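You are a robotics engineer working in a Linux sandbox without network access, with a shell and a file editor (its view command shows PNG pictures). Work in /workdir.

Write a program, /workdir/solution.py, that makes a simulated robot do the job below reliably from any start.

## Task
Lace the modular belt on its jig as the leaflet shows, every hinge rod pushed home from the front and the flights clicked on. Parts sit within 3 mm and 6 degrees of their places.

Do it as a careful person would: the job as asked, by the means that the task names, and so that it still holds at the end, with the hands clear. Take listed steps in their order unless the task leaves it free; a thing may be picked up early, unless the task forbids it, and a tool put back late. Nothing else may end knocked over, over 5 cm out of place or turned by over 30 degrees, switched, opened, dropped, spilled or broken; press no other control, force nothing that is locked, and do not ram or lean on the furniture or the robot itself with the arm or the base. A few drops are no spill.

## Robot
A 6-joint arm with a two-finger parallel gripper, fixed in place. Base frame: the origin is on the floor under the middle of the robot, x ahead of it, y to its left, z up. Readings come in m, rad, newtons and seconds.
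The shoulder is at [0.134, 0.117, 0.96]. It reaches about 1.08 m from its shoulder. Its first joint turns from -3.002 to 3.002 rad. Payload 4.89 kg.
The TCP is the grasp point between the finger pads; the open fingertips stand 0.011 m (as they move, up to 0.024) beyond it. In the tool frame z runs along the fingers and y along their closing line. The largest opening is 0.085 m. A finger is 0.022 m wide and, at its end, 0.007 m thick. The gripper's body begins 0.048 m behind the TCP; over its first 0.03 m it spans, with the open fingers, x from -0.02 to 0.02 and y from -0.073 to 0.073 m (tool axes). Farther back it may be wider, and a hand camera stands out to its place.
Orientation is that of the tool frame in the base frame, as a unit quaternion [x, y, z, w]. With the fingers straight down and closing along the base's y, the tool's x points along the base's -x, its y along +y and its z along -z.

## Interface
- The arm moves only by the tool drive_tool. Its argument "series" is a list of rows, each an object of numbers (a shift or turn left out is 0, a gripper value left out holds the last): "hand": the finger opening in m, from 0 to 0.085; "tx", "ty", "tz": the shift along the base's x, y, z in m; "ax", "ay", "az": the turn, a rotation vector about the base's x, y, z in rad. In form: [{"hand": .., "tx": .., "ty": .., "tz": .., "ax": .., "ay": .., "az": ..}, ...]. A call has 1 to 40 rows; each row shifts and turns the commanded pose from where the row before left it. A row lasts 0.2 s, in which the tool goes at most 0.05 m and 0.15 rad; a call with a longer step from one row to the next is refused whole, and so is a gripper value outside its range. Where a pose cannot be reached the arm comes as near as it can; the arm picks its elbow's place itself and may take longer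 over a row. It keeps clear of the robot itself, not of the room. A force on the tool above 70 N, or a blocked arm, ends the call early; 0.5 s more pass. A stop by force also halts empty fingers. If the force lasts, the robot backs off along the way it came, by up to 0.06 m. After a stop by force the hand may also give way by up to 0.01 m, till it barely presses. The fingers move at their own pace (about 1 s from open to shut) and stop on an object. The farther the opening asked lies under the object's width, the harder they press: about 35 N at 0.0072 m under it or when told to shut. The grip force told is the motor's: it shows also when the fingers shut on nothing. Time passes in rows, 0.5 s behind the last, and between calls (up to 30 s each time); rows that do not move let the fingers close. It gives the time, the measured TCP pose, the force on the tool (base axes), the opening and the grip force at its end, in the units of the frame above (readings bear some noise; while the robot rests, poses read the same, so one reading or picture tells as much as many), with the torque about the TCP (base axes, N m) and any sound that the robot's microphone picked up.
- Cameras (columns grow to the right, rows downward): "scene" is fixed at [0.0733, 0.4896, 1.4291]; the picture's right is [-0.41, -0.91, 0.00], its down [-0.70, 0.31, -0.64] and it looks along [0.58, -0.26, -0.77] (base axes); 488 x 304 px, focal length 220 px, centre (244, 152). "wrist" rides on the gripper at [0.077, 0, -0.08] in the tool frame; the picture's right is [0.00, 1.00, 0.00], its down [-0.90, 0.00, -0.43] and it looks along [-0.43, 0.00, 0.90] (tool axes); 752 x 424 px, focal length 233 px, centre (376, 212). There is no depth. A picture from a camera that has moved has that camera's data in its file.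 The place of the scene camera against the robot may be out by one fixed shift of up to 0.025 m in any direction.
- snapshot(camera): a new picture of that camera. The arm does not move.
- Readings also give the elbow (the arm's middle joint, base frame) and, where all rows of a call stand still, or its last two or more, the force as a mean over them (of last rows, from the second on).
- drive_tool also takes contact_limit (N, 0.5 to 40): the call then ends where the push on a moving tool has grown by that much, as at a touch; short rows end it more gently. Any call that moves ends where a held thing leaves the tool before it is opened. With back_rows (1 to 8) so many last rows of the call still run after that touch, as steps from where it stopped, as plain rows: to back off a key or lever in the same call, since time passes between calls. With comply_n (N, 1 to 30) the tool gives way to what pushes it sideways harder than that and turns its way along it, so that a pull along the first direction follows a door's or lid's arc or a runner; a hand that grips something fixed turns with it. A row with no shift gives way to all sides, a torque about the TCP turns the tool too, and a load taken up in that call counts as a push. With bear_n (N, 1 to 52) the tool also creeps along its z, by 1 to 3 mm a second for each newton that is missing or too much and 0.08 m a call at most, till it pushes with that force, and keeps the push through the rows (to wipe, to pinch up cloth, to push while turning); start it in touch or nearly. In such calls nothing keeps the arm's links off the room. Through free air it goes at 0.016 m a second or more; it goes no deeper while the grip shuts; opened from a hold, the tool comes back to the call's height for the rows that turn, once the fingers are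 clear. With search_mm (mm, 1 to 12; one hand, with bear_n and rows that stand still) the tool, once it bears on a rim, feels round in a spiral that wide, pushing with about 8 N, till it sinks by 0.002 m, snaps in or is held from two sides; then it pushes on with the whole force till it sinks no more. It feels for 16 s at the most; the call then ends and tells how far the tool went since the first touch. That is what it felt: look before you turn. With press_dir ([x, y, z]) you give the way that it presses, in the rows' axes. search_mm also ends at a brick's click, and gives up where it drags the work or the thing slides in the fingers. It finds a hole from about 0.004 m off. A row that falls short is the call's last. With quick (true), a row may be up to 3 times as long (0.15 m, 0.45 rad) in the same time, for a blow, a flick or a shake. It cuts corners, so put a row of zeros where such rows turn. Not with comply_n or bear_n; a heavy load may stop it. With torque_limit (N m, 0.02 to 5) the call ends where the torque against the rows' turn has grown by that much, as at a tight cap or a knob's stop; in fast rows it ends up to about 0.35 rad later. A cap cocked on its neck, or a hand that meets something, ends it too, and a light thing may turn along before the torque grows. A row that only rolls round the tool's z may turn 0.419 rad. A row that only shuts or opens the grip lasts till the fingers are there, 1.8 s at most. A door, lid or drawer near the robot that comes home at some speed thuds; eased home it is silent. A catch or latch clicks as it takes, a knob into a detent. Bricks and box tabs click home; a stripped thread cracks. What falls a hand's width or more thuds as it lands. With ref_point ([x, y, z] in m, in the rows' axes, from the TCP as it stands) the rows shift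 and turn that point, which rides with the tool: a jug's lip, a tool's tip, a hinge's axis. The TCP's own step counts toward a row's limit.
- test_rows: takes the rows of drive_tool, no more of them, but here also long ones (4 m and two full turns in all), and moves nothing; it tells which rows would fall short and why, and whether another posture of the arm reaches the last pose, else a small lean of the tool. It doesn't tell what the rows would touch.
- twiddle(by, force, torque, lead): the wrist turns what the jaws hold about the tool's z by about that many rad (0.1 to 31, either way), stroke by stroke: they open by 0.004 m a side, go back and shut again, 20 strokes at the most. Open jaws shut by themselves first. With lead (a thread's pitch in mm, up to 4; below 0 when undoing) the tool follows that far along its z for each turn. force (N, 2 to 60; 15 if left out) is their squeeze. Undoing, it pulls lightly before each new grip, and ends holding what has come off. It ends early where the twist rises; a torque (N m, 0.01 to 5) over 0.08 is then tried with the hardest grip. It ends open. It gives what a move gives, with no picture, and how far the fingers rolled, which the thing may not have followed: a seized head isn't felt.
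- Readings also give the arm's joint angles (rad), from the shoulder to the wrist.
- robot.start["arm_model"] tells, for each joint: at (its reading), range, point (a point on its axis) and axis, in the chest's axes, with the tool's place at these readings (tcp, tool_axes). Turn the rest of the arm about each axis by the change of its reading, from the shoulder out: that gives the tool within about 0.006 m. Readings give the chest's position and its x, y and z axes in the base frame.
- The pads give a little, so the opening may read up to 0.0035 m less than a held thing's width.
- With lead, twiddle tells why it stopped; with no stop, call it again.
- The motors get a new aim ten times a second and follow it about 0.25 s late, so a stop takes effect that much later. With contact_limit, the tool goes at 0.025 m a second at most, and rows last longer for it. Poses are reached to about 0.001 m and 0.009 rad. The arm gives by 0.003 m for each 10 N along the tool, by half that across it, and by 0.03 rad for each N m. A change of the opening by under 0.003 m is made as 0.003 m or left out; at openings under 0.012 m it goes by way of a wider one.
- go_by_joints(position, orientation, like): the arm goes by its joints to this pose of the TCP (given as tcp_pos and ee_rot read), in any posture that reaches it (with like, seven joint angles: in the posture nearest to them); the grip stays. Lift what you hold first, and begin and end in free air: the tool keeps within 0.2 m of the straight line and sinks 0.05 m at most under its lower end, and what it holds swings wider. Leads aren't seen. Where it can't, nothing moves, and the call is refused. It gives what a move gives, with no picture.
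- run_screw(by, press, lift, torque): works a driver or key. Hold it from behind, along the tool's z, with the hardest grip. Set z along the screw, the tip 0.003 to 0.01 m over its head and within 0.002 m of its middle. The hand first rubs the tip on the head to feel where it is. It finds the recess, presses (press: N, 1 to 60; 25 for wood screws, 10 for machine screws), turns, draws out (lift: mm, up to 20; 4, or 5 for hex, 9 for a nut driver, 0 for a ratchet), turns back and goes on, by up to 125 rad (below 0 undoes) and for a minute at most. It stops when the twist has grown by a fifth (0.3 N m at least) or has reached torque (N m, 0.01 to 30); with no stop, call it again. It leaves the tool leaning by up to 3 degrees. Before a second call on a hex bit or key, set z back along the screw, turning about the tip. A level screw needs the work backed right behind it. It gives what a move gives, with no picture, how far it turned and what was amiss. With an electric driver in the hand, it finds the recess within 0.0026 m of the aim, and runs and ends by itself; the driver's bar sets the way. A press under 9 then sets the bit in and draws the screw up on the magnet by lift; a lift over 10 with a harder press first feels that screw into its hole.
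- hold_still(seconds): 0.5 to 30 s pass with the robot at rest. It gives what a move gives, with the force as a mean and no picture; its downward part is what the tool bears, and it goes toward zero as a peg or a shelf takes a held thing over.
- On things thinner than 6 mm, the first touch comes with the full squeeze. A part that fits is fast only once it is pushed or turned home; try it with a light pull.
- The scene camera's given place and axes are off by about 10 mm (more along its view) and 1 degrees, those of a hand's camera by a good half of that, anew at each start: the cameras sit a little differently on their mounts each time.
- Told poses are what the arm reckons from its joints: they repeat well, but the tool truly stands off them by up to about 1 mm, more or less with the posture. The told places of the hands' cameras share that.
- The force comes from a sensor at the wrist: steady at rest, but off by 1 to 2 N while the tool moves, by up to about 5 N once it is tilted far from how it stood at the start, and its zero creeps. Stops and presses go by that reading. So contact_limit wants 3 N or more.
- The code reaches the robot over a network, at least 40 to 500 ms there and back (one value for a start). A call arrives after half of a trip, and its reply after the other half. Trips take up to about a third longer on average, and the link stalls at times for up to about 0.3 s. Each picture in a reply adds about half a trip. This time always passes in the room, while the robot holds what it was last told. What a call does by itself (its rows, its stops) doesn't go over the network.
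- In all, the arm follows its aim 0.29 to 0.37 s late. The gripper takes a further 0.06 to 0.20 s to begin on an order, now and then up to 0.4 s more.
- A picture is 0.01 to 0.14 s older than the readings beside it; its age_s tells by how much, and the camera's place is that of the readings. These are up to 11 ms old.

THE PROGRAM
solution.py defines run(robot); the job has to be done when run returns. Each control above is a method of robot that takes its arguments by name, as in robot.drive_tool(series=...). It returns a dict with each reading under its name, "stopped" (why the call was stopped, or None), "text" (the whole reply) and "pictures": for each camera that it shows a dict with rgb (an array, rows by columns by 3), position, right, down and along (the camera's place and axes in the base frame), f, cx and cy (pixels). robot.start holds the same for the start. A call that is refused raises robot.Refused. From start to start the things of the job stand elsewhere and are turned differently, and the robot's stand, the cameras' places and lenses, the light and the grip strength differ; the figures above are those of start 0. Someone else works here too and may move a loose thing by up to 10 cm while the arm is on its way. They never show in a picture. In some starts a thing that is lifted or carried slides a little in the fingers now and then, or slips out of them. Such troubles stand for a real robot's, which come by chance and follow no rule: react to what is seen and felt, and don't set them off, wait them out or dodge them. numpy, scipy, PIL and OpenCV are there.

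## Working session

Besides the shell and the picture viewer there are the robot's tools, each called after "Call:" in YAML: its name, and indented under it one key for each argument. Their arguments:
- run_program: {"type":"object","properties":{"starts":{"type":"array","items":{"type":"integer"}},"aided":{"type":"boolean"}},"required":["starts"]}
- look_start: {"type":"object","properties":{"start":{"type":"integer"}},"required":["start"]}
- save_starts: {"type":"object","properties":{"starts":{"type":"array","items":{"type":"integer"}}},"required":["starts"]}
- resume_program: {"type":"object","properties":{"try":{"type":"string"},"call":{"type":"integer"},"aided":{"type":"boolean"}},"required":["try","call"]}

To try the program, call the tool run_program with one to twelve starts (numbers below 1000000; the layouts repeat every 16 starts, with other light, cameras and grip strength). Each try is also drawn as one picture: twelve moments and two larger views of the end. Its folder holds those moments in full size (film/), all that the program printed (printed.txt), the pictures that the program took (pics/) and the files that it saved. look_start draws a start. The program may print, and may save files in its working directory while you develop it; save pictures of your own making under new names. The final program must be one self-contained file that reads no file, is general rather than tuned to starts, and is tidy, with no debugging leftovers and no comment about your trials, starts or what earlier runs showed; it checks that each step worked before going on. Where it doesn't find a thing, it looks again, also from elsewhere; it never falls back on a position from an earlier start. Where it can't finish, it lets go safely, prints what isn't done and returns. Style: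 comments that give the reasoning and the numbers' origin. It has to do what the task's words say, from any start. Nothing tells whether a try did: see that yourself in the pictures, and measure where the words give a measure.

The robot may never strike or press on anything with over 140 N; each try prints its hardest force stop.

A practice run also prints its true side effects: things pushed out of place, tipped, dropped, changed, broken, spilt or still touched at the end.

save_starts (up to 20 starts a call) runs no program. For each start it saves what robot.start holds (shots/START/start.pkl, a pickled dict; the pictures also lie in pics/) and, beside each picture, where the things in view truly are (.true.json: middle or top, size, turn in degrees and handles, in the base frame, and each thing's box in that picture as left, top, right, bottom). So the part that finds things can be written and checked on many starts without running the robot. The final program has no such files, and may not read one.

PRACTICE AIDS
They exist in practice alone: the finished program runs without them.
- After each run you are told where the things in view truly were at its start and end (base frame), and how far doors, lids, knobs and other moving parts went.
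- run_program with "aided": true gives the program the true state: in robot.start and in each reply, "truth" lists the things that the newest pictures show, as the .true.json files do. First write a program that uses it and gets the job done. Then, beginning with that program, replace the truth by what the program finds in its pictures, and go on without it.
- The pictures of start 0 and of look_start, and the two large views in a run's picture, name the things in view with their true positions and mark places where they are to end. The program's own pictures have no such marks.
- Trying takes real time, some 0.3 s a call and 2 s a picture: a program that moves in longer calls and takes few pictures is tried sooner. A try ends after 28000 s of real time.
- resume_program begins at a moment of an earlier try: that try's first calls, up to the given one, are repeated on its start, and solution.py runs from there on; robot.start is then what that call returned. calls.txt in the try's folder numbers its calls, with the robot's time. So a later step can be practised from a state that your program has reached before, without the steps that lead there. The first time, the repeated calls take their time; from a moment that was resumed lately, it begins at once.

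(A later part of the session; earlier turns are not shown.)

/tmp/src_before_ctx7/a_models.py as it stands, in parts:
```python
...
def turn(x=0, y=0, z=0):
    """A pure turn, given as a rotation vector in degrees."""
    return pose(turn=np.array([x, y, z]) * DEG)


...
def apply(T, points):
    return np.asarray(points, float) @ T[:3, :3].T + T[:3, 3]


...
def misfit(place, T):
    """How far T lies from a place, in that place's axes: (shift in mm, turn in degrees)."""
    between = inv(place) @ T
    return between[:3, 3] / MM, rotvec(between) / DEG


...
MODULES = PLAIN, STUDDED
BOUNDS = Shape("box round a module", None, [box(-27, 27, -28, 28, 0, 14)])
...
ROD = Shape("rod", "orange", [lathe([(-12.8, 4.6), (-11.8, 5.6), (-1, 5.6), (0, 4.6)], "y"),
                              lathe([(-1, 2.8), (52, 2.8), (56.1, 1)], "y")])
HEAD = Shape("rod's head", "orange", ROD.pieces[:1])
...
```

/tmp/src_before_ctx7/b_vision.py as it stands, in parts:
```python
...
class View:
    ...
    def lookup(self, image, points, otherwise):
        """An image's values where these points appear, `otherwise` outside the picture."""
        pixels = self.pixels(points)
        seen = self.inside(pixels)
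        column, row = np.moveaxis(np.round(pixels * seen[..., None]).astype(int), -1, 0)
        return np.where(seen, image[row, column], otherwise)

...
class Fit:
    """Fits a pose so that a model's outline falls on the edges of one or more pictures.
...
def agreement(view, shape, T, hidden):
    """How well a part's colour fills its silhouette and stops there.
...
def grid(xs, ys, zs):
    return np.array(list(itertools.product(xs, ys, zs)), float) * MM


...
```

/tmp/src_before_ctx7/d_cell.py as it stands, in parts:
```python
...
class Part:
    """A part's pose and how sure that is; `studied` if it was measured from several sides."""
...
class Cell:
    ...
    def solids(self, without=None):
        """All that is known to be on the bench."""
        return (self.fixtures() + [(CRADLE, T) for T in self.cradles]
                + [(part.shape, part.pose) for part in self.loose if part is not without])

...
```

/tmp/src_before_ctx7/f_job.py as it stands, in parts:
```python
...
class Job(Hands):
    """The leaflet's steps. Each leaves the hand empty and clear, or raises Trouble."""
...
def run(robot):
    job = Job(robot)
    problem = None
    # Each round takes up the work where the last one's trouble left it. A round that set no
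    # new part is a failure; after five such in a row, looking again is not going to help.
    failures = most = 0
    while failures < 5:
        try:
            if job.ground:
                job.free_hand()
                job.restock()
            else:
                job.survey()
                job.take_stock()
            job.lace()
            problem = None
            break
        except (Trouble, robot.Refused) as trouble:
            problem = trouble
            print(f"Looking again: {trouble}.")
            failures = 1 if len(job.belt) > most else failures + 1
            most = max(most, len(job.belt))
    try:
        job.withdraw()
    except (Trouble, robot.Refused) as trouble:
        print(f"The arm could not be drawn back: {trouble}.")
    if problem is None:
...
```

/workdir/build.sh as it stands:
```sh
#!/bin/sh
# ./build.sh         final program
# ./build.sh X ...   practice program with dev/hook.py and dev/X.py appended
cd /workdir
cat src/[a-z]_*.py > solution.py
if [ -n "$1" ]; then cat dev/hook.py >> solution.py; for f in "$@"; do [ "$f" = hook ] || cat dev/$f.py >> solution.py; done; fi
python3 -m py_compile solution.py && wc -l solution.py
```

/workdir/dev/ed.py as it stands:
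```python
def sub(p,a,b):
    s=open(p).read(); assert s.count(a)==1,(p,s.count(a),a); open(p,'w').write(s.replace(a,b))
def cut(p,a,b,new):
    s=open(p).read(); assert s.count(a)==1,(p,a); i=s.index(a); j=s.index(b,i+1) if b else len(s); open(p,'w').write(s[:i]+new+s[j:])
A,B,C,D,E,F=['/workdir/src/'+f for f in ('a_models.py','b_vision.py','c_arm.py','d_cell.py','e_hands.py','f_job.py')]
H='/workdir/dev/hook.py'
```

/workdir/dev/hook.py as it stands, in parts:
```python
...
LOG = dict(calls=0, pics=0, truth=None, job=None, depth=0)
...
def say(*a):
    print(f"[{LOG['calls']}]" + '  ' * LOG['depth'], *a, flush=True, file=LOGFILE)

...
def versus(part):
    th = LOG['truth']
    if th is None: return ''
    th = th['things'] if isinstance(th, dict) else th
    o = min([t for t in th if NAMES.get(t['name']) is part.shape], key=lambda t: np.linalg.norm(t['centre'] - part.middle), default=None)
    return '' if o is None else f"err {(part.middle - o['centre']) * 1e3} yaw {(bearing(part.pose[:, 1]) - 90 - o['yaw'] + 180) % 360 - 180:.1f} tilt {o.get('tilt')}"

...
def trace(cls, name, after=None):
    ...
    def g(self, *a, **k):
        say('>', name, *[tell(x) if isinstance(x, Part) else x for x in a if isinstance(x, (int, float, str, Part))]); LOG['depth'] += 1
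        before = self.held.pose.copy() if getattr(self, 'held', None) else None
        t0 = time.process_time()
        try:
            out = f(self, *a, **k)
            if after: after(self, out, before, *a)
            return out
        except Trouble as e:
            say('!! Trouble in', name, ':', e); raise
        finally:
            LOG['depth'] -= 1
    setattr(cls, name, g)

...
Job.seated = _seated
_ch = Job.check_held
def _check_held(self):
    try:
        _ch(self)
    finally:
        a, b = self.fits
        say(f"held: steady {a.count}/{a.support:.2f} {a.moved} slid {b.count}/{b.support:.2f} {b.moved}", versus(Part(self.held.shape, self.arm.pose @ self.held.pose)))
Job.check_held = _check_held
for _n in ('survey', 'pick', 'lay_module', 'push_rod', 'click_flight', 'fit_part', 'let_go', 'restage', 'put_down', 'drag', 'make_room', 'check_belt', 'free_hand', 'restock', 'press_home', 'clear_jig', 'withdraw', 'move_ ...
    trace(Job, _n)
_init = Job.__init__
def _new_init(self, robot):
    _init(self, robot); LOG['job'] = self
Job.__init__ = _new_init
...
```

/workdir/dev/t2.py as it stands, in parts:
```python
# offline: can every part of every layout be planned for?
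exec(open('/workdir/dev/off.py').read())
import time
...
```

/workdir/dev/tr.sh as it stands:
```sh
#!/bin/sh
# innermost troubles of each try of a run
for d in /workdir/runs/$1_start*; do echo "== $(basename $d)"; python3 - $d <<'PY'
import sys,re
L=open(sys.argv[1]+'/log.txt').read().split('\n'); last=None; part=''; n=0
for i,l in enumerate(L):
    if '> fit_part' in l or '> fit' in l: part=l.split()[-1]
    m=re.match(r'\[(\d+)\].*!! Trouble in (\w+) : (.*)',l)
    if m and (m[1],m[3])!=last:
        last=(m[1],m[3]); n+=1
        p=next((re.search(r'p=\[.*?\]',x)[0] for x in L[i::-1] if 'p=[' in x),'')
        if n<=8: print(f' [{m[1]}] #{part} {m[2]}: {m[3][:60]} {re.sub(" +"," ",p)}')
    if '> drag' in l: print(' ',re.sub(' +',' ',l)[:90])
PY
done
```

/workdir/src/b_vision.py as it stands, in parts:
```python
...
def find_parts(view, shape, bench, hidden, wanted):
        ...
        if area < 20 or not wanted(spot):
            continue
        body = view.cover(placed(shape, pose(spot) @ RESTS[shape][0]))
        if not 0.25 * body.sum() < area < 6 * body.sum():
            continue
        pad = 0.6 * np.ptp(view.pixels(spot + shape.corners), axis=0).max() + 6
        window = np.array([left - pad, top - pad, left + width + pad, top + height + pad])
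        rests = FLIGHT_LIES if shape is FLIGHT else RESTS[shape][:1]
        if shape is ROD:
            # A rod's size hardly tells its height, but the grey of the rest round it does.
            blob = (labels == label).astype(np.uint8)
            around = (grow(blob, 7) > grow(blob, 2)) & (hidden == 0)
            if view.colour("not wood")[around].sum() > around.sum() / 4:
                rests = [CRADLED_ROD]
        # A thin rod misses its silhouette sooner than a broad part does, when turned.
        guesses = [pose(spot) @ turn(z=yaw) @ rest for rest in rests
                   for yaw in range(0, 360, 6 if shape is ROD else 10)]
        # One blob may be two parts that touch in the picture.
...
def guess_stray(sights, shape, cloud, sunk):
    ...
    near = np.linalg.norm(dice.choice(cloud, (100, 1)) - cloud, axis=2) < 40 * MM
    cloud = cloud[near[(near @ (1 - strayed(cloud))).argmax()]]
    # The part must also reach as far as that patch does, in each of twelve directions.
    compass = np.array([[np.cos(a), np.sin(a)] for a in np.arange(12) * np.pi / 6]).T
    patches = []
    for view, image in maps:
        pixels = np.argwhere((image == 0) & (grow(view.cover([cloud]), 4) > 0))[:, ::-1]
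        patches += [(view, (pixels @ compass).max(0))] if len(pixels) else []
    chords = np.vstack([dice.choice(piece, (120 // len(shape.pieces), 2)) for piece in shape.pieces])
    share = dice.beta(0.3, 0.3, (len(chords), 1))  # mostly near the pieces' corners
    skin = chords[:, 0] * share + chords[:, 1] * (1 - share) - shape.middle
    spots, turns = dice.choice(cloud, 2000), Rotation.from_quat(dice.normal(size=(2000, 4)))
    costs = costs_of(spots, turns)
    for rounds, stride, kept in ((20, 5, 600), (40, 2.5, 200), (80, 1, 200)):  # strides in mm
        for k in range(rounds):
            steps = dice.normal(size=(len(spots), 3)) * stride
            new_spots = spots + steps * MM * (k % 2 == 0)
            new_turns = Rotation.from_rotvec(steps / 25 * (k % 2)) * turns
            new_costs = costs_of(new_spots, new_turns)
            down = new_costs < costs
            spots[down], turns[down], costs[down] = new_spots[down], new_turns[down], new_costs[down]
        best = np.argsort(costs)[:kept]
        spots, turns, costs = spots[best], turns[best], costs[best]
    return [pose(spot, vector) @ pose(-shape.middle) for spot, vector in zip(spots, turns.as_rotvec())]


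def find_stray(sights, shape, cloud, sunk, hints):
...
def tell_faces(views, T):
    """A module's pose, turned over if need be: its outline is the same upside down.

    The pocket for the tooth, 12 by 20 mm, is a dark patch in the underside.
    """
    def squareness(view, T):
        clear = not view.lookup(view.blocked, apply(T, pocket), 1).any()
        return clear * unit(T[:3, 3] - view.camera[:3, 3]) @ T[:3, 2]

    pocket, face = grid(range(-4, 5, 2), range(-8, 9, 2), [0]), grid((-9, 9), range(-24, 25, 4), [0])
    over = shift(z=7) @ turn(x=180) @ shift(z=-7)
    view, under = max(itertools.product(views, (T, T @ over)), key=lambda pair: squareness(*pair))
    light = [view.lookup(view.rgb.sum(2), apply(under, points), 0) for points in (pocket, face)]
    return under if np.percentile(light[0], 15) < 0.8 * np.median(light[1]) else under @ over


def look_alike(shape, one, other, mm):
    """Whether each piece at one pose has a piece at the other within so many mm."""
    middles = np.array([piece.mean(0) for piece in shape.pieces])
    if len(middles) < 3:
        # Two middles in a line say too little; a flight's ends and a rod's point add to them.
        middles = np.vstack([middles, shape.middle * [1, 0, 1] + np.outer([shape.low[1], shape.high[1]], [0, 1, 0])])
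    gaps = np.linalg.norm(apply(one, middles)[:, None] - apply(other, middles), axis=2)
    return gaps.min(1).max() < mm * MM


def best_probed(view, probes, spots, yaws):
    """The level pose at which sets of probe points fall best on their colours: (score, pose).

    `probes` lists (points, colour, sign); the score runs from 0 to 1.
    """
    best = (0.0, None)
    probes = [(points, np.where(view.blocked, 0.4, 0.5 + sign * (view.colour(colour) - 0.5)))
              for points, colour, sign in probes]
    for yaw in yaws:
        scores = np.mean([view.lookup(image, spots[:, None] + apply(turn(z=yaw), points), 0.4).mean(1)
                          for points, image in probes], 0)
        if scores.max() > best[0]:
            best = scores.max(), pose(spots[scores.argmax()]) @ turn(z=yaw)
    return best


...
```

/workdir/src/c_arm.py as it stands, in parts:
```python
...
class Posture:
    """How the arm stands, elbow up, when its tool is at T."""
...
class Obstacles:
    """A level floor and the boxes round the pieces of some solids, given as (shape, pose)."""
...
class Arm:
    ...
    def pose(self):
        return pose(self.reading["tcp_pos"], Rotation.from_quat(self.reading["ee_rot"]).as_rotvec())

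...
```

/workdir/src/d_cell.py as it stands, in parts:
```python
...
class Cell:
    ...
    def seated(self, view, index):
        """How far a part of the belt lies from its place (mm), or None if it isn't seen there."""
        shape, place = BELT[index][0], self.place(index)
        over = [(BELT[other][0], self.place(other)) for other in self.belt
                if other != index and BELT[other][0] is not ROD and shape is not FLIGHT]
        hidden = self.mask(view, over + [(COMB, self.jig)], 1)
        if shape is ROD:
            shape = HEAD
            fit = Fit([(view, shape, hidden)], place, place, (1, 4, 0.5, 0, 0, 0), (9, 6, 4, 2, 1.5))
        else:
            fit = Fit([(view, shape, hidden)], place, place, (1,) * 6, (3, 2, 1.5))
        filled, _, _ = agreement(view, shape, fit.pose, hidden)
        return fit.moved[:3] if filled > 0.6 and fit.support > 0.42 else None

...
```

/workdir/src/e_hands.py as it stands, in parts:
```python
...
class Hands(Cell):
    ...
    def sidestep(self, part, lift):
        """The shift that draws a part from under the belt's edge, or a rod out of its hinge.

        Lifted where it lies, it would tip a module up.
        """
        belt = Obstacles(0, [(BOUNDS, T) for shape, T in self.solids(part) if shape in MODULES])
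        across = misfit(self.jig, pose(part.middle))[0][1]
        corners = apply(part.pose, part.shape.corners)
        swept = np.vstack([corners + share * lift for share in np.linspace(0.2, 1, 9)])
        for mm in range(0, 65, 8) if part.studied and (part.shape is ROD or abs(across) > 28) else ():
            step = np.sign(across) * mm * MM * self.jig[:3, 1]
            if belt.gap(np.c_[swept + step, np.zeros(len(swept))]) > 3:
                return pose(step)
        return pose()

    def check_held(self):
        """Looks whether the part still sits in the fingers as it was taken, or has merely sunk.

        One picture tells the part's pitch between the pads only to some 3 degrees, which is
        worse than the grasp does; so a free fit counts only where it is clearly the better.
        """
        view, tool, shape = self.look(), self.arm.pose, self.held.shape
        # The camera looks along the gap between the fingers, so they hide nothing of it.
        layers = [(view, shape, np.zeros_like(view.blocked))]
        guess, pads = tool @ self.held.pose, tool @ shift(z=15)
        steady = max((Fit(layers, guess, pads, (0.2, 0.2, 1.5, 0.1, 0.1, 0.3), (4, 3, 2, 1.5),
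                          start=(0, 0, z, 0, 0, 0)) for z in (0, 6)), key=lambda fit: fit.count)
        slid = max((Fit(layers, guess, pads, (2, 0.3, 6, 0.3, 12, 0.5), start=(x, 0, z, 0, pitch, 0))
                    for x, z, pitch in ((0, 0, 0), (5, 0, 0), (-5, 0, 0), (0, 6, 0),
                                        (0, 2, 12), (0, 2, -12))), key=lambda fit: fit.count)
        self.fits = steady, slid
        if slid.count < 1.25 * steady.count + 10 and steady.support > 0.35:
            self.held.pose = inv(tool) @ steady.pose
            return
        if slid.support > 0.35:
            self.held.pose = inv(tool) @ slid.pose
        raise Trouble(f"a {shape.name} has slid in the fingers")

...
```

```bash
cd /workdir; cat > /tmp/e.py <<'E'
import sys; sys.path.insert(0,'/workdir/dev')
from ed import *
sub(B,'''    chords = np.vstack([dice.choice(piece, (120 // len(shape.pieces), 2)) for piece in shape.pieces])
''','''    chords = np.vstack([dice.choice(piece, (120 // len(shape.pieces), 2))
                        for piece in shape.pieces])
''')
sub(B,'''            spots[down], turns[down], costs[down] = new_spots[down], new_turns[down], new_costs[down]
''','''            for old, new in ((spots, new_spots), (turns, new_turns), (costs, new_costs)):
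                old[down] = new[down]
''')
sub(B,'''    return [pose(spot, vector) @ pose(-shape.middle) for spot, vector in zip(spots, turns.as_rotvec())]
''','''    return [pose(spot, vector) @ pose(-shape.middle)
            for spot, vector in zip(spots, turns.as_rotvec())]
''')
sub(B,'''    pocket, face = grid(range(-4, 5, 2), range(-8, 9, 2), [0]), grid((-9, 9), range(-24, 25, 4), [0])
''','''    pocket = grid(range(-4, 5, 2), range(-8, 9, 2), [0])
    face = grid((-9, 9), range(-24, 25, 4), [0])
''')
sub(B,'''        middles = np.vstack([middles, shape.middle * [1, 0, 1] + np.outer([shape.low[1], shape.high[1]], [0, 1, 0])])
''','''        x, _, z = shape.middle
        middles = np.vstack([middles, [x, shape.low[1], z], [x, shape.high[1], z]])
''')
sub(B,'''        scores = np.mean([view.lookup(image, spots[:, None] + apply(turn(z=yaw), points), 0.4).mean(1)
                          for points, image in probes], 0)
''','''        attitude = turn(z=yaw)
        scores = np.mean([view.lookup(image, spots[:, None] + apply(attitude, points), 0.4).mean(1)
                          for points, image in probes], 0)
''')
sub(B,"best = scores.max(), pose(spots[scores.argmax()]) @ turn(z=yaw)","best = scores.max(), pose(spots[scores.argmax()]) @ attitude")
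cut(D,'''        if shape is ROD:
            shape = HEAD''','''        filled, _, _ = agreement(view, shape, fit.pose, hidden)
        return fit.moved''','''        spread, reaches = (1,) * 6, (3, 2, 1.5)
        if shape is ROD:
            # Only its head shows, and that can only move along the bore.
            shape, spread, reaches = HEAD, (1, 4, 0.5, 0, 0, 0), (9, 6, 4, 2, 1.5)
        fit = Fit([(view, shape, hidden)], place, place, spread, reaches)
''')
cut(E,'''        belt = Obstacles(0, [(BOUNDS, T)''','''            step = np.sign(across)''','''        across = misfit(self.jig, pose(part.middle))[0][1]
        if not part.studied or (part.shape is not ROD and abs(across) < 28):
            return pose()
        belt = Obstacles(0, [(BOUNDS, T) for shape, T in self.solids(part) if shape in MODULES])
        corners = apply(part.pose, part.shape.corners)
        swept = np.vstack([corners + share * lift for share in np.linspace(0.2, 1, 9)])
        for mm in range(0, 65, 8):
''')
cut(E,'''        slid = max((Fit(layers, guess, pads, (2, 0.3''','''        if slid.count < 1.25''','''        slides = [(x, 0, z, 0, pitch, 0) for x, z, pitch in (
            (0, 0, 0), (5, 0, 0), (-5, 0, 0), (0, 6, 0), (0, 2, 12), (0, 2, -12))]
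        slid = max((Fit(layers, guess, pads, (2, 0.3, 6, 0.3, 12, 0.5), start=slide)
                    for slide in slides), key=lambda fit: fit.count)
''')
sub(F,'''    failures = most = 0
    while''','''    # A picture on which a fit breaks down is a reason to look again like any other.
    troubles = Trouble, robot.Refused, ValueError, IndexError, cv2.error
    failures = most = 0
    while''')
sub(F,'''        except (Trouble, robot.Refused) as trouble:
            problem''','''        except troubles as trouble:
            problem''')
sub(F,'''    except (Trouble, robot.Refused) as trouble:
        print(f"The arm''','''    except troubles as trouble:
        print(f"The arm''')
cut(H,"_ch = Job.check_held","for _n in ('survey'",'''_ch = Job.check_held
_fit_init = Fit.__init__
def _fit_logged(self, *a, **k):
    _fit_init(self, *a, **k); LOG['fits'] = (LOG.get('fits', []) + [self])[-8:]
Fit.__init__ = _fit_logged
def _check_held(self):
    try:
        _ch(self)
    finally:
        a, b = (max(f, key=lambda fit: fit.count) for f in (LOG['fits'][:2], LOG['fits'][2:]))
        say(f"held: steady {a.count}/{a.support:.2f} {a.moved} slid {b.count}/{b.support:.2f} {b.moved}", versus(Part(self.held.shape, self.arm.pose @ self.held.pose)))
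Job.check_held = _check_held
''')
sub(H,'''        except Trouble as e:
            say('!! Trouble in', name, ':', e); raise
''','''        except Trouble as e:
            say('!! Trouble in', name, ':', e); raise
        except Exception as e:
            say('!! Trouble in', name, ': BUG', repr(e), traceback.format_exc()); raise
''')
E
python3 /tmp/e.py; awk 'length>100 {print FILENAME":"FNR": "length": "$0}' src/*.py; diff <(cat /tmp/src_before_ctx7/*.py) <(cat src/*.py) | head -150; cat dev/t6.py | head -30; python3 dev/t2.py
```

```text
584c584,585
<     chords = np.vstack([dice.choice(piece, (120 // len(shape.pieces), 2)) for piece in shape.pieces])
---
>     chords = np.vstack([dice.choice(piece, (120 // len(shape.pieces), 2))
>                         for piece in shape.pieces])
596c597,598
<             spots[down], turns[down], costs[down] = new_spots[down], new_turns[down], new_costs[down]
---
>             for old, new in ((spots, new_spots), (turns, new_turns), (costs, new_costs)):
>                 old[down] = new[down]
599c601,602
<     return [pose(spot, vector) @ pose(-shape.middle) for spot, vector in zip(spots, turns.as_rotvec())]
---
>     return [pose(spot, vector) @ pose(-shape.middle)
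>             for spot, vector in zip(spots, turns.as_rotvec())]
632c635,636
<     pocket, face = grid(range(-4, 5, 2), range(-8, 9, 2), [0]), grid((-9, 9), range(-24, 25, 4), [0])
---
>     pocket = grid(range(-4, 5, 2), range(-8, 9, 2), [0])
>     face = grid((-9, 9), range(-24, 25, 4), [0])
644c648,649
<         middles = np.vstack([middles, shape.middle * [1, 0, 1] + np.outer([shape.low[1], shape.high[1]], [0, 1, 0])])
---
>         x, _, z = shape.middle
>         middles = np.vstack([middles, [x, shape.low[1], z], [x, shape.high[1], z]])
658c663,664
<         scores = np.mean([view.lookup(image, spots[:, None] + apply(turn(z=yaw), points), 0.4).mean(1)
---
>         attitude = turn(z=yaw)
>         scores = np.mean([view.lookup(image, spots[:, None] + apply(attitude, points), 0.4).mean(1)
661c667
<             best = scores.max(), pose(spots[scores.argmax()]) @ turn(z=yaw)
---
>             best = scores.max(), pose(spots[scores.argmax()]) @ attitude
784c790,791
<         # Stretched out, the elbow keeps a reserve; leaning back by 0.2 rad, the upper arm may
---
>         # What is left to the nearest limit, in mm or degrees. Stretched out, the elbow keeps
>         # the 6 mm by which the joint model may err; leaning back by 0.2 rad, the upper arm may
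786,787c793,796
<         self.possible = (radius > 0.3 and span < UPPER_ARM + FOREARM - 6 * MM and lean > -0.17
<                          and abs(self.roll) < ROLL_LIMIT and abs(along @ left) < 0.95)
---
>         self.spare = min((radius - 0.3) / MM, (UPPER_ARM + FOREARM - span) / MM - 6,
>                          (lean + 0.17) / DEG, (ROLL_LIMIT - abs(self.roll)) / DEG,
>                          72 - np.arcsin(min(abs(along @ left), 1)) / DEG)
>         self.possible = self.spare > 0
837c846
<     def room(self, T, balls):
---
>     def room(self, T, balls, overreach=0):
840c849
<         if not posture.possible:
---
>         if not posture.spare + overreach > 0:
873c882,884
<     leaving, arriving = (obstacles.room(T, balls) for T in (start, goal))
---
>     # The arm may stand a little nearer to things or to its limits than a route would take it.
>     overreach = max(0, 0.5 - Posture(start).spare)
>     leaving, arriving = obstacles.room(start, balls, overreach), obstacles.room(goal, balls)
882c893,894
<         if all(obstacles.room(T, balls) >= need for leg, need in zip(legs, needs) for T in leg):
---
>         if all(obstacles.room(T, balls, overreach) >= need
>                for leg, need in zip(legs, needs) for T in leg):
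1279a1292
>         spread, reaches = (1,) * 6, (3, 2, 1.5)
1281,1284c1294,1296
<             shape = HEAD
<             fit = Fit([(view, shape, hidden)], place, place, (1, 4, 0.5, 0, 0, 0), (9, 6, 4, 2, 1.5))
<         else:
<             fit = Fit([(view, shape, hidden)], place, place, (1,) * 6, (3, 2, 1.5))
---
>             # Only its head shows, and that can only move along the bore.
>             shape, spread, reaches = HEAD, (1, 4, 0.5, 0, 0, 0), (9, 6, 4, 2, 1.5)
>         fit = Fit([(view, shape, hidden)], place, place, spread, reaches)
1562d1573
<         belt = Obstacles(0, [(BOUNDS, T) for shape, T in self.solids(part) if shape in MODULES])
1563a1575,1577
>         if not part.studied or (part.shape is not ROD and abs(across) < 28):
>             return pose()
>         belt = Obstacles(0, [(BOUNDS, T) for shape, T in self.solids(part) if shape in MODULES])
1566c1580
<         for mm in range(0, 65, 8) if part.studied and (part.shape is ROD or abs(across) > 28) else ():
---
>         for mm in range(0, 65, 8):
1584,1587c1598,1601
<         slid = max((Fit(layers, guess, pads, (2, 0.3, 6, 0.3, 12, 0.5), start=(x, 0, z, 0, pitch, 0))
<                     for x, z, pitch in ((0, 0, 0), (5, 0, 0), (-5, 0, 0), (0, 6, 0),
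<                                         (0, 2, 12), (0, 2, -12))), key=lambda fit: fit.count)
<         self.fits = steady, slid
---
>         slides = [(x, 0, z, 0, pitch, 0) for x, z, pitch in (
>             (0, 0, 0), (5, 0, 0), (-5, 0, 0), (0, 6, 0), (0, 2, 12), (0, 2, -12))]
>         slid = max((Fit(layers, guess, pads, (2, 0.3, 6, 0.3, 12, 0.5), start=slide)
>                     for slide in slides), key=lambda fit: fit.count)
1840a1855,1856
>     # A picture on which a fit breaks down is a reason to look again like any other.
>     troubles = Trouble, robot.Refused, ValueError, IndexError, cv2.error
1853c1869
<         except (Trouble, robot.Refused) as trouble:
---
>         except troubles as trouble:
1860c1876
<     except (Trouble, robot.Refused) as trouble:
---
>     except troubles as trouble:
# replay all study() calls of some runs offline: python3 dev/t6.py 017_start3 ...
import sys,re; sys.path.insert(0,'/workdir/dev')
from off import *
import time
def studies(run):
    L=open(run+'/log.txt').read().split('\n'); out=[]
    for i,l in enumerate(L):
        m=re.match(r'\[(\d+)\]\s*> study (.*?) \[(.*)\]',l)
        if m:
            calls=[]
            for k in L[i+1:]:
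                if 'studied:' in k or 'Trouble' in k: break
                if k.endswith('snap'): calls.append(int(k[1:k.index(']')]))
            out.append((SHAPES[m[2]],[float(a) for a in m[3].split()],calls,k))
    return out
def replay(run,shape,xy,calls):
    views=[]
    for c in calls:
        job,v=load(run,c); views.append(v)
    job.views=lambda *a:views
    n=len(job.loose); res={}
    global find_stray
    import off
    f0=off.find_stray
    def spy(sights,*a):
        res['sights']=sights; res['r']=f0(sights,*a); return res['r']
    off.find_stray=spy
    try: part=job.study(shape,apply(job.jig,np.array(xy)*MM))
    finally: off.find_stray=f0
    return job,views,res,part
0 5.4s 2:o72z28 6:[r0.92 t13 w56 ->t13 up1 [-320.  180.]] 15:[r0.78 t0 w56 ->t0 up-0 [142. 140.]] 15:[r0.79 t40 w56 ->t-64 up1 [160. 140.]]
1 0.3s 
2 0.5s 4:FAIL r=1.025 6:[r1.01 t25 w56 ->t25 up1 [-360.   60.]]
4 1.0s 5:[r0.52 t0 w54 ->t0 up1 [-240.  -60.]] 6:FAIL r=0.939
5 1.2s 15:[r0.92 t13 w56 ->t13 up1 [320. 140.]]
6 5.2s 15:[r0.81 t0 w56 ->t0 up-0 [182. 180.]] 15:[r0.81 t40 w56 ->t-64 up1 [200. 180.]]
7 6.4s 5:[r0.77 t0 w54 ->t0 up1 [-240.  -60.]] 6:[r0.94 t13 w56 ->t13 up1 [-400.  -20.]] 15:[r0.79 t0 w56 ->t0 up-0 [222.  60.]] 15:[r0.79 t40 w56 ->t-64 up1 [240.  60.]]
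8 1.0s 5:FAIL r=1.013 6:[r0.94 t13 w56 ->t13 up1 [-280.  100.]]
9 3.4s 1:o72z28 15:[r0.69 t40 w56 ->t-64 up1 [280. 180.]]
10 1.6s 5:[r0.95 t13 w56 ->t13 up1 [-320.  100.]] 6:[r0.92 t13 w56 ->t13 up1 [-440.  -20.]] 15:[r0.76 t-13 w56 ->t-13 up1 [120. 140.]]
12 0.9s 5:[r0.93 t13 w56 ->t13 up1 [-240.  180.]]
13 0.7s 0:o72z28 6:FAIL r=0.946
14 0.7s 
15 6.0s 15:[r0.71 t-13 w56 ->t-13 up-0 [ 22. 140.]] 15:[r0.77 t40 w56 ->t-64 up1 [ 40. 140.]]
```

```bash
cd /workdir; python3 dev/t6.py 024_start96 2>&1 | tail -5
./build.sh hook
```

```text
024_start96 [223, 225, 227] rod [180.5, -95.4] 4s merit 0.79 FOUND [ 277. -100.   -5.] tilt 4
024_start96 [306, 308, 311] flight [63.5, 25.1] 4s merit 0.07
024_start96 [347, 349, 351] flight [200.4, 91.9] 4s merit 0.84 FOUND [182.  93.   3.] tilt 90
2018 solution.py
```

Call:
run_program:
  starts: [104,105,106,107,108,109,110,111]

```text
start 104: the program ran to its end; ended at 917 s after 387 calls; force stops 0; side effects: none; picture: runs/026_start104/film.png
truly, at the start (base frame, m): plain belt module middle [0.523, 0.671, 0.747], turned 168.0 degrees; studded belt module middle [0.428, 0.944, 0.75], turned -23.0 degrees; plain belt module middle [0.277, 0.612, 0.747], turned 50.0 degrees; studded belt module middle [0.166, 0.748, 0.75], turned -35.0 degrees; plain belt module middle [0.406, 0.451, 0.747], turned -47.0 degrees; studded belt module middle [0.339, 0.548, 0.75], turned 37.0 degrees; plain belt module middle [0.342, 0.898, 0.747], turned -126.0 degrees; hinge rod middle [0.524, 0.368, 0.759], turned -43.0 degrees; hinge rod middle [0.548, 0.345, 0.759], turned -43.0 degrees; hinge rod middle [0.573, 0.322, 0.759], turned -43.0 degrees; hinge rod middle [0.598, 0.298, 0.759], turned -43.0 degrees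; hinge rod middle [0.622, 0.275, 0.759], turned -43.0 degrees; hinge rod middle [0.647, 0.251, 0.759], turned -43.0 degrees; belt flight middle [0.571, 0.435, 0.758], turned -20.0 degrees; belt flight middle [0.656, 0.392, 0.758], turned -52.0 degrees; belt flight middle [0.802, 0.466, 0.758], turned -61.0 degrees
truly, at the end (base frame, m): plain belt module middle [0.41, 0.608, 0.771], turned -45.0 degrees; studded belt module middle [0.495, 0.523, 0.774], turned -44.0 degrees; plain belt module middle [0.353, 0.664, 0.771], turned -44.0 degrees; studded belt module middle [0.439, 0.58, 0.774], turned -43.0 degrees; plain belt module middle [0.467, 0.552, 0.771], turned -46.0 degrees; studded belt module middle [0.382, 0.636, 0.774], turned -43.0 degrees; plain belt module middle [0.524, 0.495, 0.771], turned -44.0 degrees; hinge rod middle [0.364, 0.645, 0.77], turned -44.0 degrees; hinge rod middle [0.392, 0.618, 0.77], turned -42.0 degrees; hinge rod middle [0.419, 0.589, 0.77], turned -44.0 degrees; hinge rod middle [0.449, 0.561, 0.77], turned -43.0 degrees; hinge rod middle [0.476, 0.533, 0.77], turned -46.0 degrees; hinge rod middle [0.505, 0.505, 0.77], turned -45.0 degrees; belt flight middle [0.382, 0.636, 0.797], turned 136.0 degrees; belt flight middle [0.439, 0.58, 0.797], turned 137.0 degrees; belt flight middle [0.495, 0.523, 0.797], turned -46.0 degrees
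cpu 17 pics 84 belt 16

start 105: the program ran to its end; ended at 725 s after 330 calls; force stops 0; side effects: none; picture: runs/026_start105/film.png
truly, at the start (base frame, m): plain belt module middle [0.258, 0.726, 0.747], turned -48.0 degrees; studded belt module middle [0.135, 0.52, 0.75], turned -88.0 degrees; plain belt module middle [-0.042, 0.869, 0.747], turned 66.0 degrees; studded belt module middle [0.024, 0.714, 0.75], turned 136.0 degrees; plain belt module middle [0.447, 0.498, 0.747], turned -17.0 degrees; studded belt module middle [0.327, 0.58, 0.75], turned 136.0 degrees; plain belt module middle [-0.002, 0.601, 0.747], turned -45.0 degrees; hinge rod middle [0.447, 0.352, 0.759], turned -64.0 degrees; hinge rod middle [0.461, 0.321, 0.759], turned -64.0 degrees; hinge rod middle [0.476, 0.291, 0.759], turned -64.0 degrees; hinge rod middle [0.491, 0.26, 0.759], turned -64.0 degrees; hinge rod middle [0.506, 0.23, 0.759], turned -64.0 degrees; hinge rod middle [0.521, 0.199, 0.759], turned -64.0 degrees; belt flight middle [0.484, 0.43, 0.758], turned -25.0 degrees; belt flight middle [0.604, 0.425, 0.747], turned 102.0 degrees; belt flight middle [0.593, 0.322, 0.758], turned -44.0 degrees
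truly, at the end (base frame, m): plain belt module middle [0.212, 0.594, 0.771], turned -44.0 degrees; studded belt module middle [0.298, 0.509, 0.774], turned -45.0 degrees; plain belt module middle [0.382, 0.424, 0.771], turned -45.0 degrees; studded belt module middle [0.354, 0.453, 0.774], turned -44.0 degrees; plain belt module middle [0.269, 0.538, 0.771], turned -45.0 degrees; studded belt module middle [0.241, 0.566, 0.774], turned -44.0 degrees; plain belt module middle [0.325, 0.481, 0.771], turned -45.0 degrees; hinge rod middle [0.221, 0.575, 0.77], turned -43.0 degrees; hinge rod middle [0.25, 0.547, 0.77], turned -43.0 degrees; hinge rod middle [0.278, 0.519, 0.77], turned -45.0 degrees; hinge rod middle [0.307, 0.49, 0.77], turned -44.0 degrees; hinge rod middle [0.335, 0.462, 0.77], turned -44.0 degrees; hinge rod middle [0.363, 0.434, 0.77], turned -45.0 degrees; belt flight middle [0.241, 0.566, 0.797], turned 135.0 degrees; belt flight middle [0.354, 0.453, 0.797], turned 135.0 degrees; belt flight middle [0.298, 0.509, 0.797], turned 135.0 degrees
cpu 32 pics 83 belt 16

start 106: the program ran to its end; ended at 943 s after 368 calls; force stops 0; side effects: none; picture: runs/026_start106/film.png
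truly, at the start (base frame, m): plain belt module middle [0.208, 0.604, 0.747], turned -161.0 degrees; studded belt module middle [0.339, 0.907, 0.75], turned 100.0 degrees; plain belt module middle [0.473, 0.442, 0.747], turned -110.0 degrees; studded belt module middle [0.135, 0.709, 0.75], turned 160.0 degrees; plain belt module middle [0.535, 0.656, 0.747], turned -23.0 degrees; studded belt module middle [0.383, 0.763, 0.75], turned -131.0 degrees; plain belt module middle [0.101, 0.919, 0.747], turned -34.0 degrees; hinge rod middle [0.597, 0.366, 0.759], turned -25.0 degrees; hinge rod middle [0.628, 0.352, 0.759], turned -25.0 degrees; hinge rod middle [0.658, 0.337, 0.759], turned -25.0 degrees; hinge rod middle [0.689, 0.323, 0.759], turned -25.0 degrees; hinge rod middle [0.72, 0.308, 0.759], turned -25.0 degrees; hinge rod middle [0.751, 0.294, 0.759], turned -25.0 degrees; belt flight middle [0.663, 0.527, 0.758], turned -65.0 degrees; belt flight middle [0.591, 0.537, 0.758], turned -54.0 degrees; belt flight middle [0.82, 0.483, 0.758], turned -69.0 degrees
truly, at the end (base frame, m): plain belt module middle [0.354, 0.665, 0.771], turned -43.0 degrees; studded belt module middle [0.495, 0.523, 0.774], turned -44.0 degrees; plain belt module middle [0.467, 0.551, 0.771], turned -45.0 degrees; studded belt module middle [0.438, 0.58, 0.774], turned -45.0 degrees; plain belt module middle [0.41, 0.608, 0.771], turned -44.0 degrees; studded belt module middle [0.382, 0.636, 0.774], turned -45.0 degrees; plain belt module middle [0.524, 0.495, 0.771], turned -46.0 degrees; hinge rod middle [0.364, 0.646, 0.77], turned -43.0 degrees; hinge rod middle [0.391, 0.618, 0.77], turned -45.0 degrees; hinge rod middle [0.42, 0.589, 0.77], turned -44.0 degrees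; hinge rod middle [0.448, 0.561, 0.77], turned -44.0 degrees; hinge rod middle [0.476, 0.532, 0.77], turned -44.0 degrees; hinge rod middle [0.505, 0.504, 0.77], turned -44.0 degrees; belt flight middle [0.438, 0.58, 0.797], turned -45.0 degrees; belt flight middle [0.382, 0.636, 0.797], turned -45.0 degrees; belt flight middle [0.495, 0.523, 0.797], turned 136.0 degrees
cpu 27 pics 88 belt 16

start 107: the program ran to its end; ended at 593 s after 298 calls; force stops 0; side effects: none; picture: runs/026_start107/film.png
truly, at the start (base frame, m): plain belt module middle [0.46, 0.61, 0.747], turned -83.0 degrees; studded belt module middle [0.279, 0.574, 0.75], turned -167.0 degrees; plain belt module middle [0.34, 0.473, 0.747], turned 137.0 degrees; studded belt module middle [0.442, 0.76, 0.75], turned -11.0 degrees; plain belt module middle [0.563, 0.558, 0.747], turned -108.0 degrees; studded belt module middle [0.308, 0.692, 0.75], turned -39.0 degrees; plain belt module middle [0.156, 0.649, 0.747], turned -148.0 degrees; hinge rod middle [0.621, 0.339, 0.759], turned -55.0 degrees; hinge rod middle [0.641, 0.311, 0.759], turned -55.0 degrees; hinge rod middle [0.661, 0.283, 0.759], turned -55.0 degrees; hinge rod middle [0.68, 0.255, 0.759], turned -55.0 degrees; hinge rod middle [0.7, 0.228, 0.759], turned -55.0 degrees; hinge rod middle [0.72, 0.2, 0.759], turned -55.0 degrees; belt flight middle [0.645, 0.502, 0.758], turned -22.0 degrees; belt flight middle [0.779, 0.382, 0.758], turned -81.0 degrees; belt flight middle [0.804, 0.31, 0.758], turned -74.0 degrees
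truly, at the end (base frame, m): plain belt module middle [0.389, 0.559, 0.771], turned -44.0 degrees; studded belt module middle [0.417, 0.531, 0.774], turned -44.0 degrees; plain belt module middle [0.446, 0.502, 0.771], turned -44.0 degrees; studded belt module middle [0.53, 0.417, 0.774], turned -43.0 degrees; plain belt module middle [0.502, 0.446, 0.771], turned -45.0 degrees; studded belt module middle [0.474, 0.474, 0.774], turned -44.0 degrees; plain belt module middle [0.559, 0.389, 0.771], turned -45.0 degrees; hinge rod middle [0.399, 0.54, 0.77], turned -44.0 degrees; hinge rod middle [0.427, 0.511, 0.77], turned -44.0 degrees; hinge rod middle [0.455, 0.484, 0.77], turned -44.0 degrees; hinge rod middle [0.483, 0.455, 0.77], turned -43.0 degrees; hinge rod middle [0.511, 0.426, 0.77], turned -43.0 degrees; hinge rod middle [0.54, 0.399, 0.77], turned -44.0 degrees; belt flight middle [0.417, 0.531, 0.797], turned -45.0 degrees; belt flight middle [0.474, 0.474, 0.797], turned 135.0 degrees; belt flight middle [0.53, 0.417, 0.797], turned -44.0 degrees
cpu 14 pics 70 belt 16

start 108: the program ran to its end; ended at 841 s after 339 calls; force stops 0; side effects: none; picture: runs/026_start108/film.png
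truly, at the start (base frame, m): plain belt module middle [0.462, 0.612, 0.747], turned -8.0 degrees; studded belt module middle [0.177, 0.786, 0.75], turned 160.0 degrees; plain belt module middle [0.301, 0.854, 0.747], turned -125.0 degrees; studded belt module middle [0.206, 0.688, 0.75], turned -109.0 degrees; plain belt module middle [0.444, 0.742, 0.747], turned 49.0 degrees; studded belt module middle [0.416, 0.856, 0.75], turned 33.0 degrees; plain belt module middle [0.338, 0.712, 0.747], turned 147.0 degrees; hinge rod middle [0.508, 0.282, 0.759], turned -25.0 degrees; hinge rod middle [0.538, 0.268, 0.759], turned -25.0 degrees; hinge rod middle [0.569, 0.254, 0.759], turned -25.0 degrees; hinge rod middle [0.6, 0.239, 0.759], turned -25.0 degrees; hinge rod middle [0.631, 0.225, 0.759], turned -25.0 degrees; hinge rod middle [0.662, 0.211, 0.759], turned -25.0 degrees; belt flight middle [0.614, 0.542, 0.758], turned -8.0 degrees; belt flight middle [0.682, 0.487, 0.758], turned -69.0 degrees; belt flight middle [0.772, 0.321, 0.758], turned -66.0 degrees
truly, at the end (base frame, m): plain belt module middle [0.353, 0.594, 0.771], turned -45.0 degrees; studded belt module middle [0.438, 0.51, 0.774], turned -45.0 degrees; plain belt module middle [0.524, 0.424, 0.771], turned -45.0 degrees; studded belt module middle [0.382, 0.566, 0.774], turned -44.0 degrees; plain belt module middle [0.467, 0.481, 0.771], turned -44.0 degrees; studded belt module middle [0.495, 0.453, 0.774], turned -44.0 degrees; plain belt module middle [0.41, 0.537, 0.771], turned -44.0 degrees; hinge rod middle [0.363, 0.575, 0.77], turned -45.0 degrees; hinge rod middle [0.392, 0.547, 0.77], turned -44.0 degrees; hinge rod middle [0.42, 0.519, 0.77], turned -44.0 degrees; hinge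 rod middle [0.448, 0.491, 0.77], turned -44.0 degrees; hinge rod middle [0.476, 0.462, 0.77], turned -43.0 degrees; hinge rod middle [0.505, 0.434, 0.77], turned -44.0 degrees; belt flight middle [0.382, 0.566, 0.797], turned 135.0 degrees; belt flight middle [0.438, 0.51, 0.797], turned 135.0 degrees; belt flight middle [0.495, 0.453, 0.797], turned -45.0 degrees
cpu 23 pics 83 belt 16

start 109: the program ran to its end; ended at 882 s after 366 calls; force stops 0; side effects: none; picture: runs/026_start109/film.png
truly, at the start (base frame, m): plain belt module middle [0.322, 0.632, 0.747], turned 143.0 degrees; studded belt module middle [0.506, 0.644, 0.75], turned 36.0 degrees; plain belt module middle [0.375, 0.892, 0.747], turned -33.0 degrees; studded belt module middle [0.427, 0.826, 0.75], turned 35.0 degrees; plain belt module middle [0.369, 0.465, 0.747], turned -34.0 degrees; studded belt module middle [0.309, 0.794, 0.75], turned -117.0 degrees; plain belt module middle [0.118, 0.693, 0.747], turned -33.0 degrees; hinge rod middle [0.5, 0.298, 0.759], turned -14.0 degrees; hinge rod middle [0.532, 0.29, 0.759], turned -14.0 degrees; hinge rod middle [0.565, 0.281, 0.759], turned -14.0 degrees; hinge rod middle [0.598, 0.273, 0.759], turned -14.0 degrees; hinge rod middle [0.631, 0.265, 0.759], turned -14.0 degrees; hinge rod middle [0.664, 0.256, 0.759], turned -14.0 degrees; belt flight middle [0.657, 0.523, 0.758], turned -52.0 degrees; belt flight middle [0.755, 0.434, 0.758], turned -15.0 degrees; belt flight middle [0.742, 0.218, 0.758], turned -22.0 degrees
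truly, at the end (base frame, m): plain belt module middle [0.445, 0.502, 0.771], turned -45.0 degrees; studded belt module middle [0.417, 0.531, 0.774], turned -44.0 degrees; plain belt module middle [0.559, 0.389, 0.771], turned -45.0 degrees; studded belt module middle [0.474, 0.474, 0.774], turned -44.0 degrees; plain belt module middle [0.389, 0.559, 0.771], turned -44.0 degrees; studded belt module middle [0.53, 0.418, 0.774], turned -44.0 degrees; plain belt module middle [0.502, 0.445, 0.771], turned -44.0 degrees; hinge rod middle [0.398, 0.54, 0.77], turned -43.0 degrees; hinge rod middle [0.427, 0.512, 0.77], turned -43.0 degrees; hinge rod middle [0.455, 0.483, 0.77], turned -44.0 degrees; hinge rod middle [0.483, 0.455, 0.77], turned -43.0 degrees; hinge rod middle [0.512, 0.427, 0.77], turned -43.0 degrees; hinge rod middle [0.541, 0.398, 0.77], turned -44.0 degrees; belt flight middle [0.417, 0.531, 0.797], turned -45.0 degrees; belt flight middle [0.474, 0.474, 0.797], turned -45.0 degrees; belt flight middle [0.53, 0.418, 0.797], turned -45.0 degrees
cpu 26 pics 90 belt 16

start 110: the program ran to its end; ended at 694 s after 348 calls; force stops 0; side effects: none; picture: runs/026_start110/film.png
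truly, at the start (base frame, m): plain belt module middle [0.271, 0.685, 0.747], turned -152.0 degrees; studded belt module middle [0.207, 0.749, 0.75], turned -84.0 degrees; plain belt module middle [0.492, 0.555, 0.747], turned 125.0 degrees; studded belt module middle [0.32, 0.427, 0.75], turned -147.0 degrees; plain belt module middle [0.173, 0.562, 0.747], turned 1.0 degrees; studded belt module middle [0.391, 0.619, 0.75], turned -27.0 degrees; plain belt module middle [0.304, 0.795, 0.747], turned 78.0 degrees; hinge rod middle [0.489, 0.225, 0.759], turned -21.0 degrees; hinge rod middle [0.521, 0.213, 0.759], turned -21.0 degrees; hinge rod middle [0.553, 0.2, 0.759], turned -21.0 degrees; hinge rod middle [0.584, 0.188, 0.759], turned -21.0 degrees; hinge rod middle [0.616, 0.175, 0.759], turned -21.0 degrees; hinge rod middle [0.648, 0.163, 0.759], turned -21.0 degrees; belt flight middle [0.621, 0.395, 0.758], turned -68.0 degrees; belt flight middle [0.687, 0.367, 0.758], turned -16.0 degrees; belt flight middle [0.638, 0.294, 0.758], turned -43.0 degrees
truly, at the end (base frame, m): plain belt module middle [0.467, 0.41, 0.771], turned -44.0 degrees; studded belt module middle [0.495, 0.382, 0.774], turned -44.0 degrees; plain belt module middle [0.354, 0.523, 0.771], turned -44.0 degrees; studded belt module middle [0.382, 0.495, 0.774], turned -45.0 degrees; plain belt module middle [0.41, 0.467, 0.771], turned -45.0 degrees; studded belt module middle [0.438, 0.439, 0.774], turned -44.0 degrees; plain belt module middle [0.524, 0.354, 0.771], turned -45.0 degrees; hinge rod middle [0.363, 0.504, 0.77], turned -44.0 degrees; hinge rod middle [0.391, 0.476, 0.77], turned -44.0 degrees; hinge rod middle [0.419, 0.448, 0.77], turned -44.0 degrees;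 hinge rod middle [0.448, 0.42, 0.77], turned -44.0 degrees; hinge rod middle [0.476, 0.391, 0.77], turned -43.0 degrees; hinge rod middle [0.505, 0.363, 0.77], turned -43.0 degrees; belt flight middle [0.382, 0.495, 0.797], turned 135.0 degrees; belt flight middle [0.495, 0.382, 0.797], turned -45.0 degrees; belt flight middle [0.438, 0.439, 0.797], turned -45.0 degrees
cpu 21 pics 86 belt 16

start 111: the program ran to its end; ended at 751 s after 318 calls; force stops 0; side effects: none; picture: runs/026_start111/film.png
truly, at the start (base frame, m): plain belt module middle [0.324, 0.823, 0.747], turned -147.0 degrees; studded belt module middle [0.225, 0.68, 0.75], turned -68.0 degrees; plain belt module middle [0.308, 0.446, 0.747], turned -19.0 degrees; studded belt module middle [0.151, 0.792, 0.75], turned 162.0 degrees; plain belt module middle [0.497, 0.646, 0.747], turned -135.0 degrees; studded belt module middle [0.133, 0.642, 0.75], turned -116.0 degrees; plain belt module middle [0.249, 0.554, 0.747], turned 137.0 degrees; hinge rod middle [0.505, 0.274, 0.759], turned -48.0 degrees; hinge rod middle [0.527, 0.248, 0.759], turned -48.0 degrees; hinge rod middle [0.55, 0.223, 0.759], turned -48.0 degrees; hinge rod middle [0.573, 0.198, 0.759], turned -48.0 degrees; hinge rod middle [0.595, 0.172, 0.759], turned -48.0 degrees; hinge rod middle [0.618, 0.147, 0.759], turned -48.0 degrees; belt flight middle [0.595, 0.465, 0.747], turned -93.0 degrees; belt flight middle [0.751, 0.44, 0.758], turned -46.0 degrees; belt flight middle [0.849, 0.341, 0.758], turned -20.0 degrees
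truly, at the end (base frame, m): plain belt module middle [0.559, 0.389, 0.771], turned -45.0 degrees; studded belt module middle [0.417, 0.53, 0.774], turned -44.0 degrees; plain belt module middle [0.389, 0.558, 0.771], turned -44.0 degrees; studded belt module middle [0.531, 0.417, 0.774], turned -44.0 degrees; plain belt module middle [0.445, 0.502, 0.771], turned -44.0 degrees; studded belt module middle [0.474, 0.474, 0.774], turned -45.0 degrees; plain belt module middle [0.502, 0.445, 0.771], turned -44.0 degrees; hinge rod middle [0.399, 0.539, 0.77], turned -44.0 degrees; hinge rod middle [0.427, 0.511, 0.77], turned -44.0 degrees; hinge rod middle [0.455, 0.483, 0.77], turned -44.0 degrees; hinge rod middle [0.483, 0.454, 0.77], turned -44.0 degrees; hinge rod middle [0.512, 0.427, 0.77], turned -45.0 degrees; hinge rod middle [0.54, 0.398, 0.77], turned -46.0 degrees; belt flight middle [0.531, 0.417, 0.797], turned 135.0 degrees; belt flight middle [0.417, 0.53, 0.797], turned -45.0 degrees; belt flight middle [0.474, 0.474, 0.797], turned -45.0 degrees
cpu 35 pics 73 belt 16
```

```bash
cd /workdir; dev/tr.sh 026; grep -c BUG runs/026_start*/log.txt; ls runs/026_start104 | grep -v '\.pkl$'; grep -h "seated\|press_home" runs/026_start*/log.txt | sed 's/  */ /g' | head -30
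```

```text
== 026_start104
  [122] > drag studded module q=0.84 at [-264.5 250.3 -14. ] yaw -22.9 tilt 0
  [143] > drag studded module q=0.88 at [-244.7 206. -14.2] yaw -23.0 tilt 0
 [306] #13 click_flight: a flight does not click on p=[-81.3 -0.6 66.4]
== 026_start105
 [122] #5 fit_part: a studded module is not seen in its place p=[79.8 0.4 65. ]
== 026_start106
 [57] #0 inspect: a plain module is no longer where it was p=[-179.6 -144.9 41.7]
== 026_start107
== 026_start108
 [51] #1 inspect: a studded module is no longer where it was p=[-290.7 -37.2 40.9]
== 026_start109
 [39] #0 pick: the fingers did not close on the plain module as they should p=[-68.2 -80.6 47. ]
 [182] #6 lay_module: a module does not go down over its tooth p=[120.5 -0.1 55.6]
== 026_start110
 [245] #13 inspect: a flight is no longer where it was p=[160.3 98.1 43.5]
 [277] #13 click_flight: a flight does not click on p=[-78.8 -1. 63.8]
== 026_start111
runs/026_start104/log.txt:0
runs/026_start105/log.txt:0
runs/026_start106/log.txt:0
runs/026_start107/log.txt:0
runs/026_start108/log.txt:0
runs/026_start109/log.txt:0
runs/026_start110/log.txt:0
runs/026_start111/log.txt:0
calls.txt
film
film.png
log.txt
pics
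printed.txt
solution.py
[48] seated 0 [-0.82 -0.05 1.61]
[81] seated 2 [ 1.25 -0.15 1.1 ]
[96] seated 3 [ 1.26 -0.27 1.55]
[181] seated 6 [1.15 0. 1.94]
[186] seated 3 [-0.07 -1.36 0.76]
[201] seated 7 [ 1.72 0.6 -0. ]
[268] seated 11 [ 1.76 -0.42 -0.02]
[282] seated 12 [ 1.8 -0.59 -0.01]
[287] seated 3 [-1.04 -1.25 0.41]
[287] seated 5 [ 0.36 -1.98 0.63]
[287] seated 8 [ 1.5 -0.43 0.02]
[287] seated 10 [ 1.27 -1.35 -0.1 ]
[287] seated 11 [ 1.69 -0.95 -0.02]
[287] seated 12 [ 1.97 -0.19 0.13]
[324] seated 1 [-0.73 -1.73 1.2 ]
[324] seated 3 [-0.03 -1.43 0.79]
[324] seated 5 [-0.97 -1.97 0.72]
[324] seated 7 [ 1.49 -0.26 -0.07]
[324] seated 8 [1.72 0.21 0.03]
[324] seated 10 [ 1.08 -1.32 -0.08]
[324] seated 11 [ 1.49 -0.88 -0.03]
[324] seated 12 [ 1.75 -0.05 0.12]
[378] seated 8 [ 1.74 -0.11 0.02]
[378] seated 10 [ 1.19 -1.59 -0.1 ]
[378] > press_home 10 1.593485313535765
[79] seated 2 [-1.27 0.42 1.97]
[122] seated 5 None
[148] seated 3 [ 0.42 -1.33 0.62]
[167] seated 3 [ 0.33 -1.37 0.55]
[267] seated 10 [ 1.65 0.1 -0.13]
```

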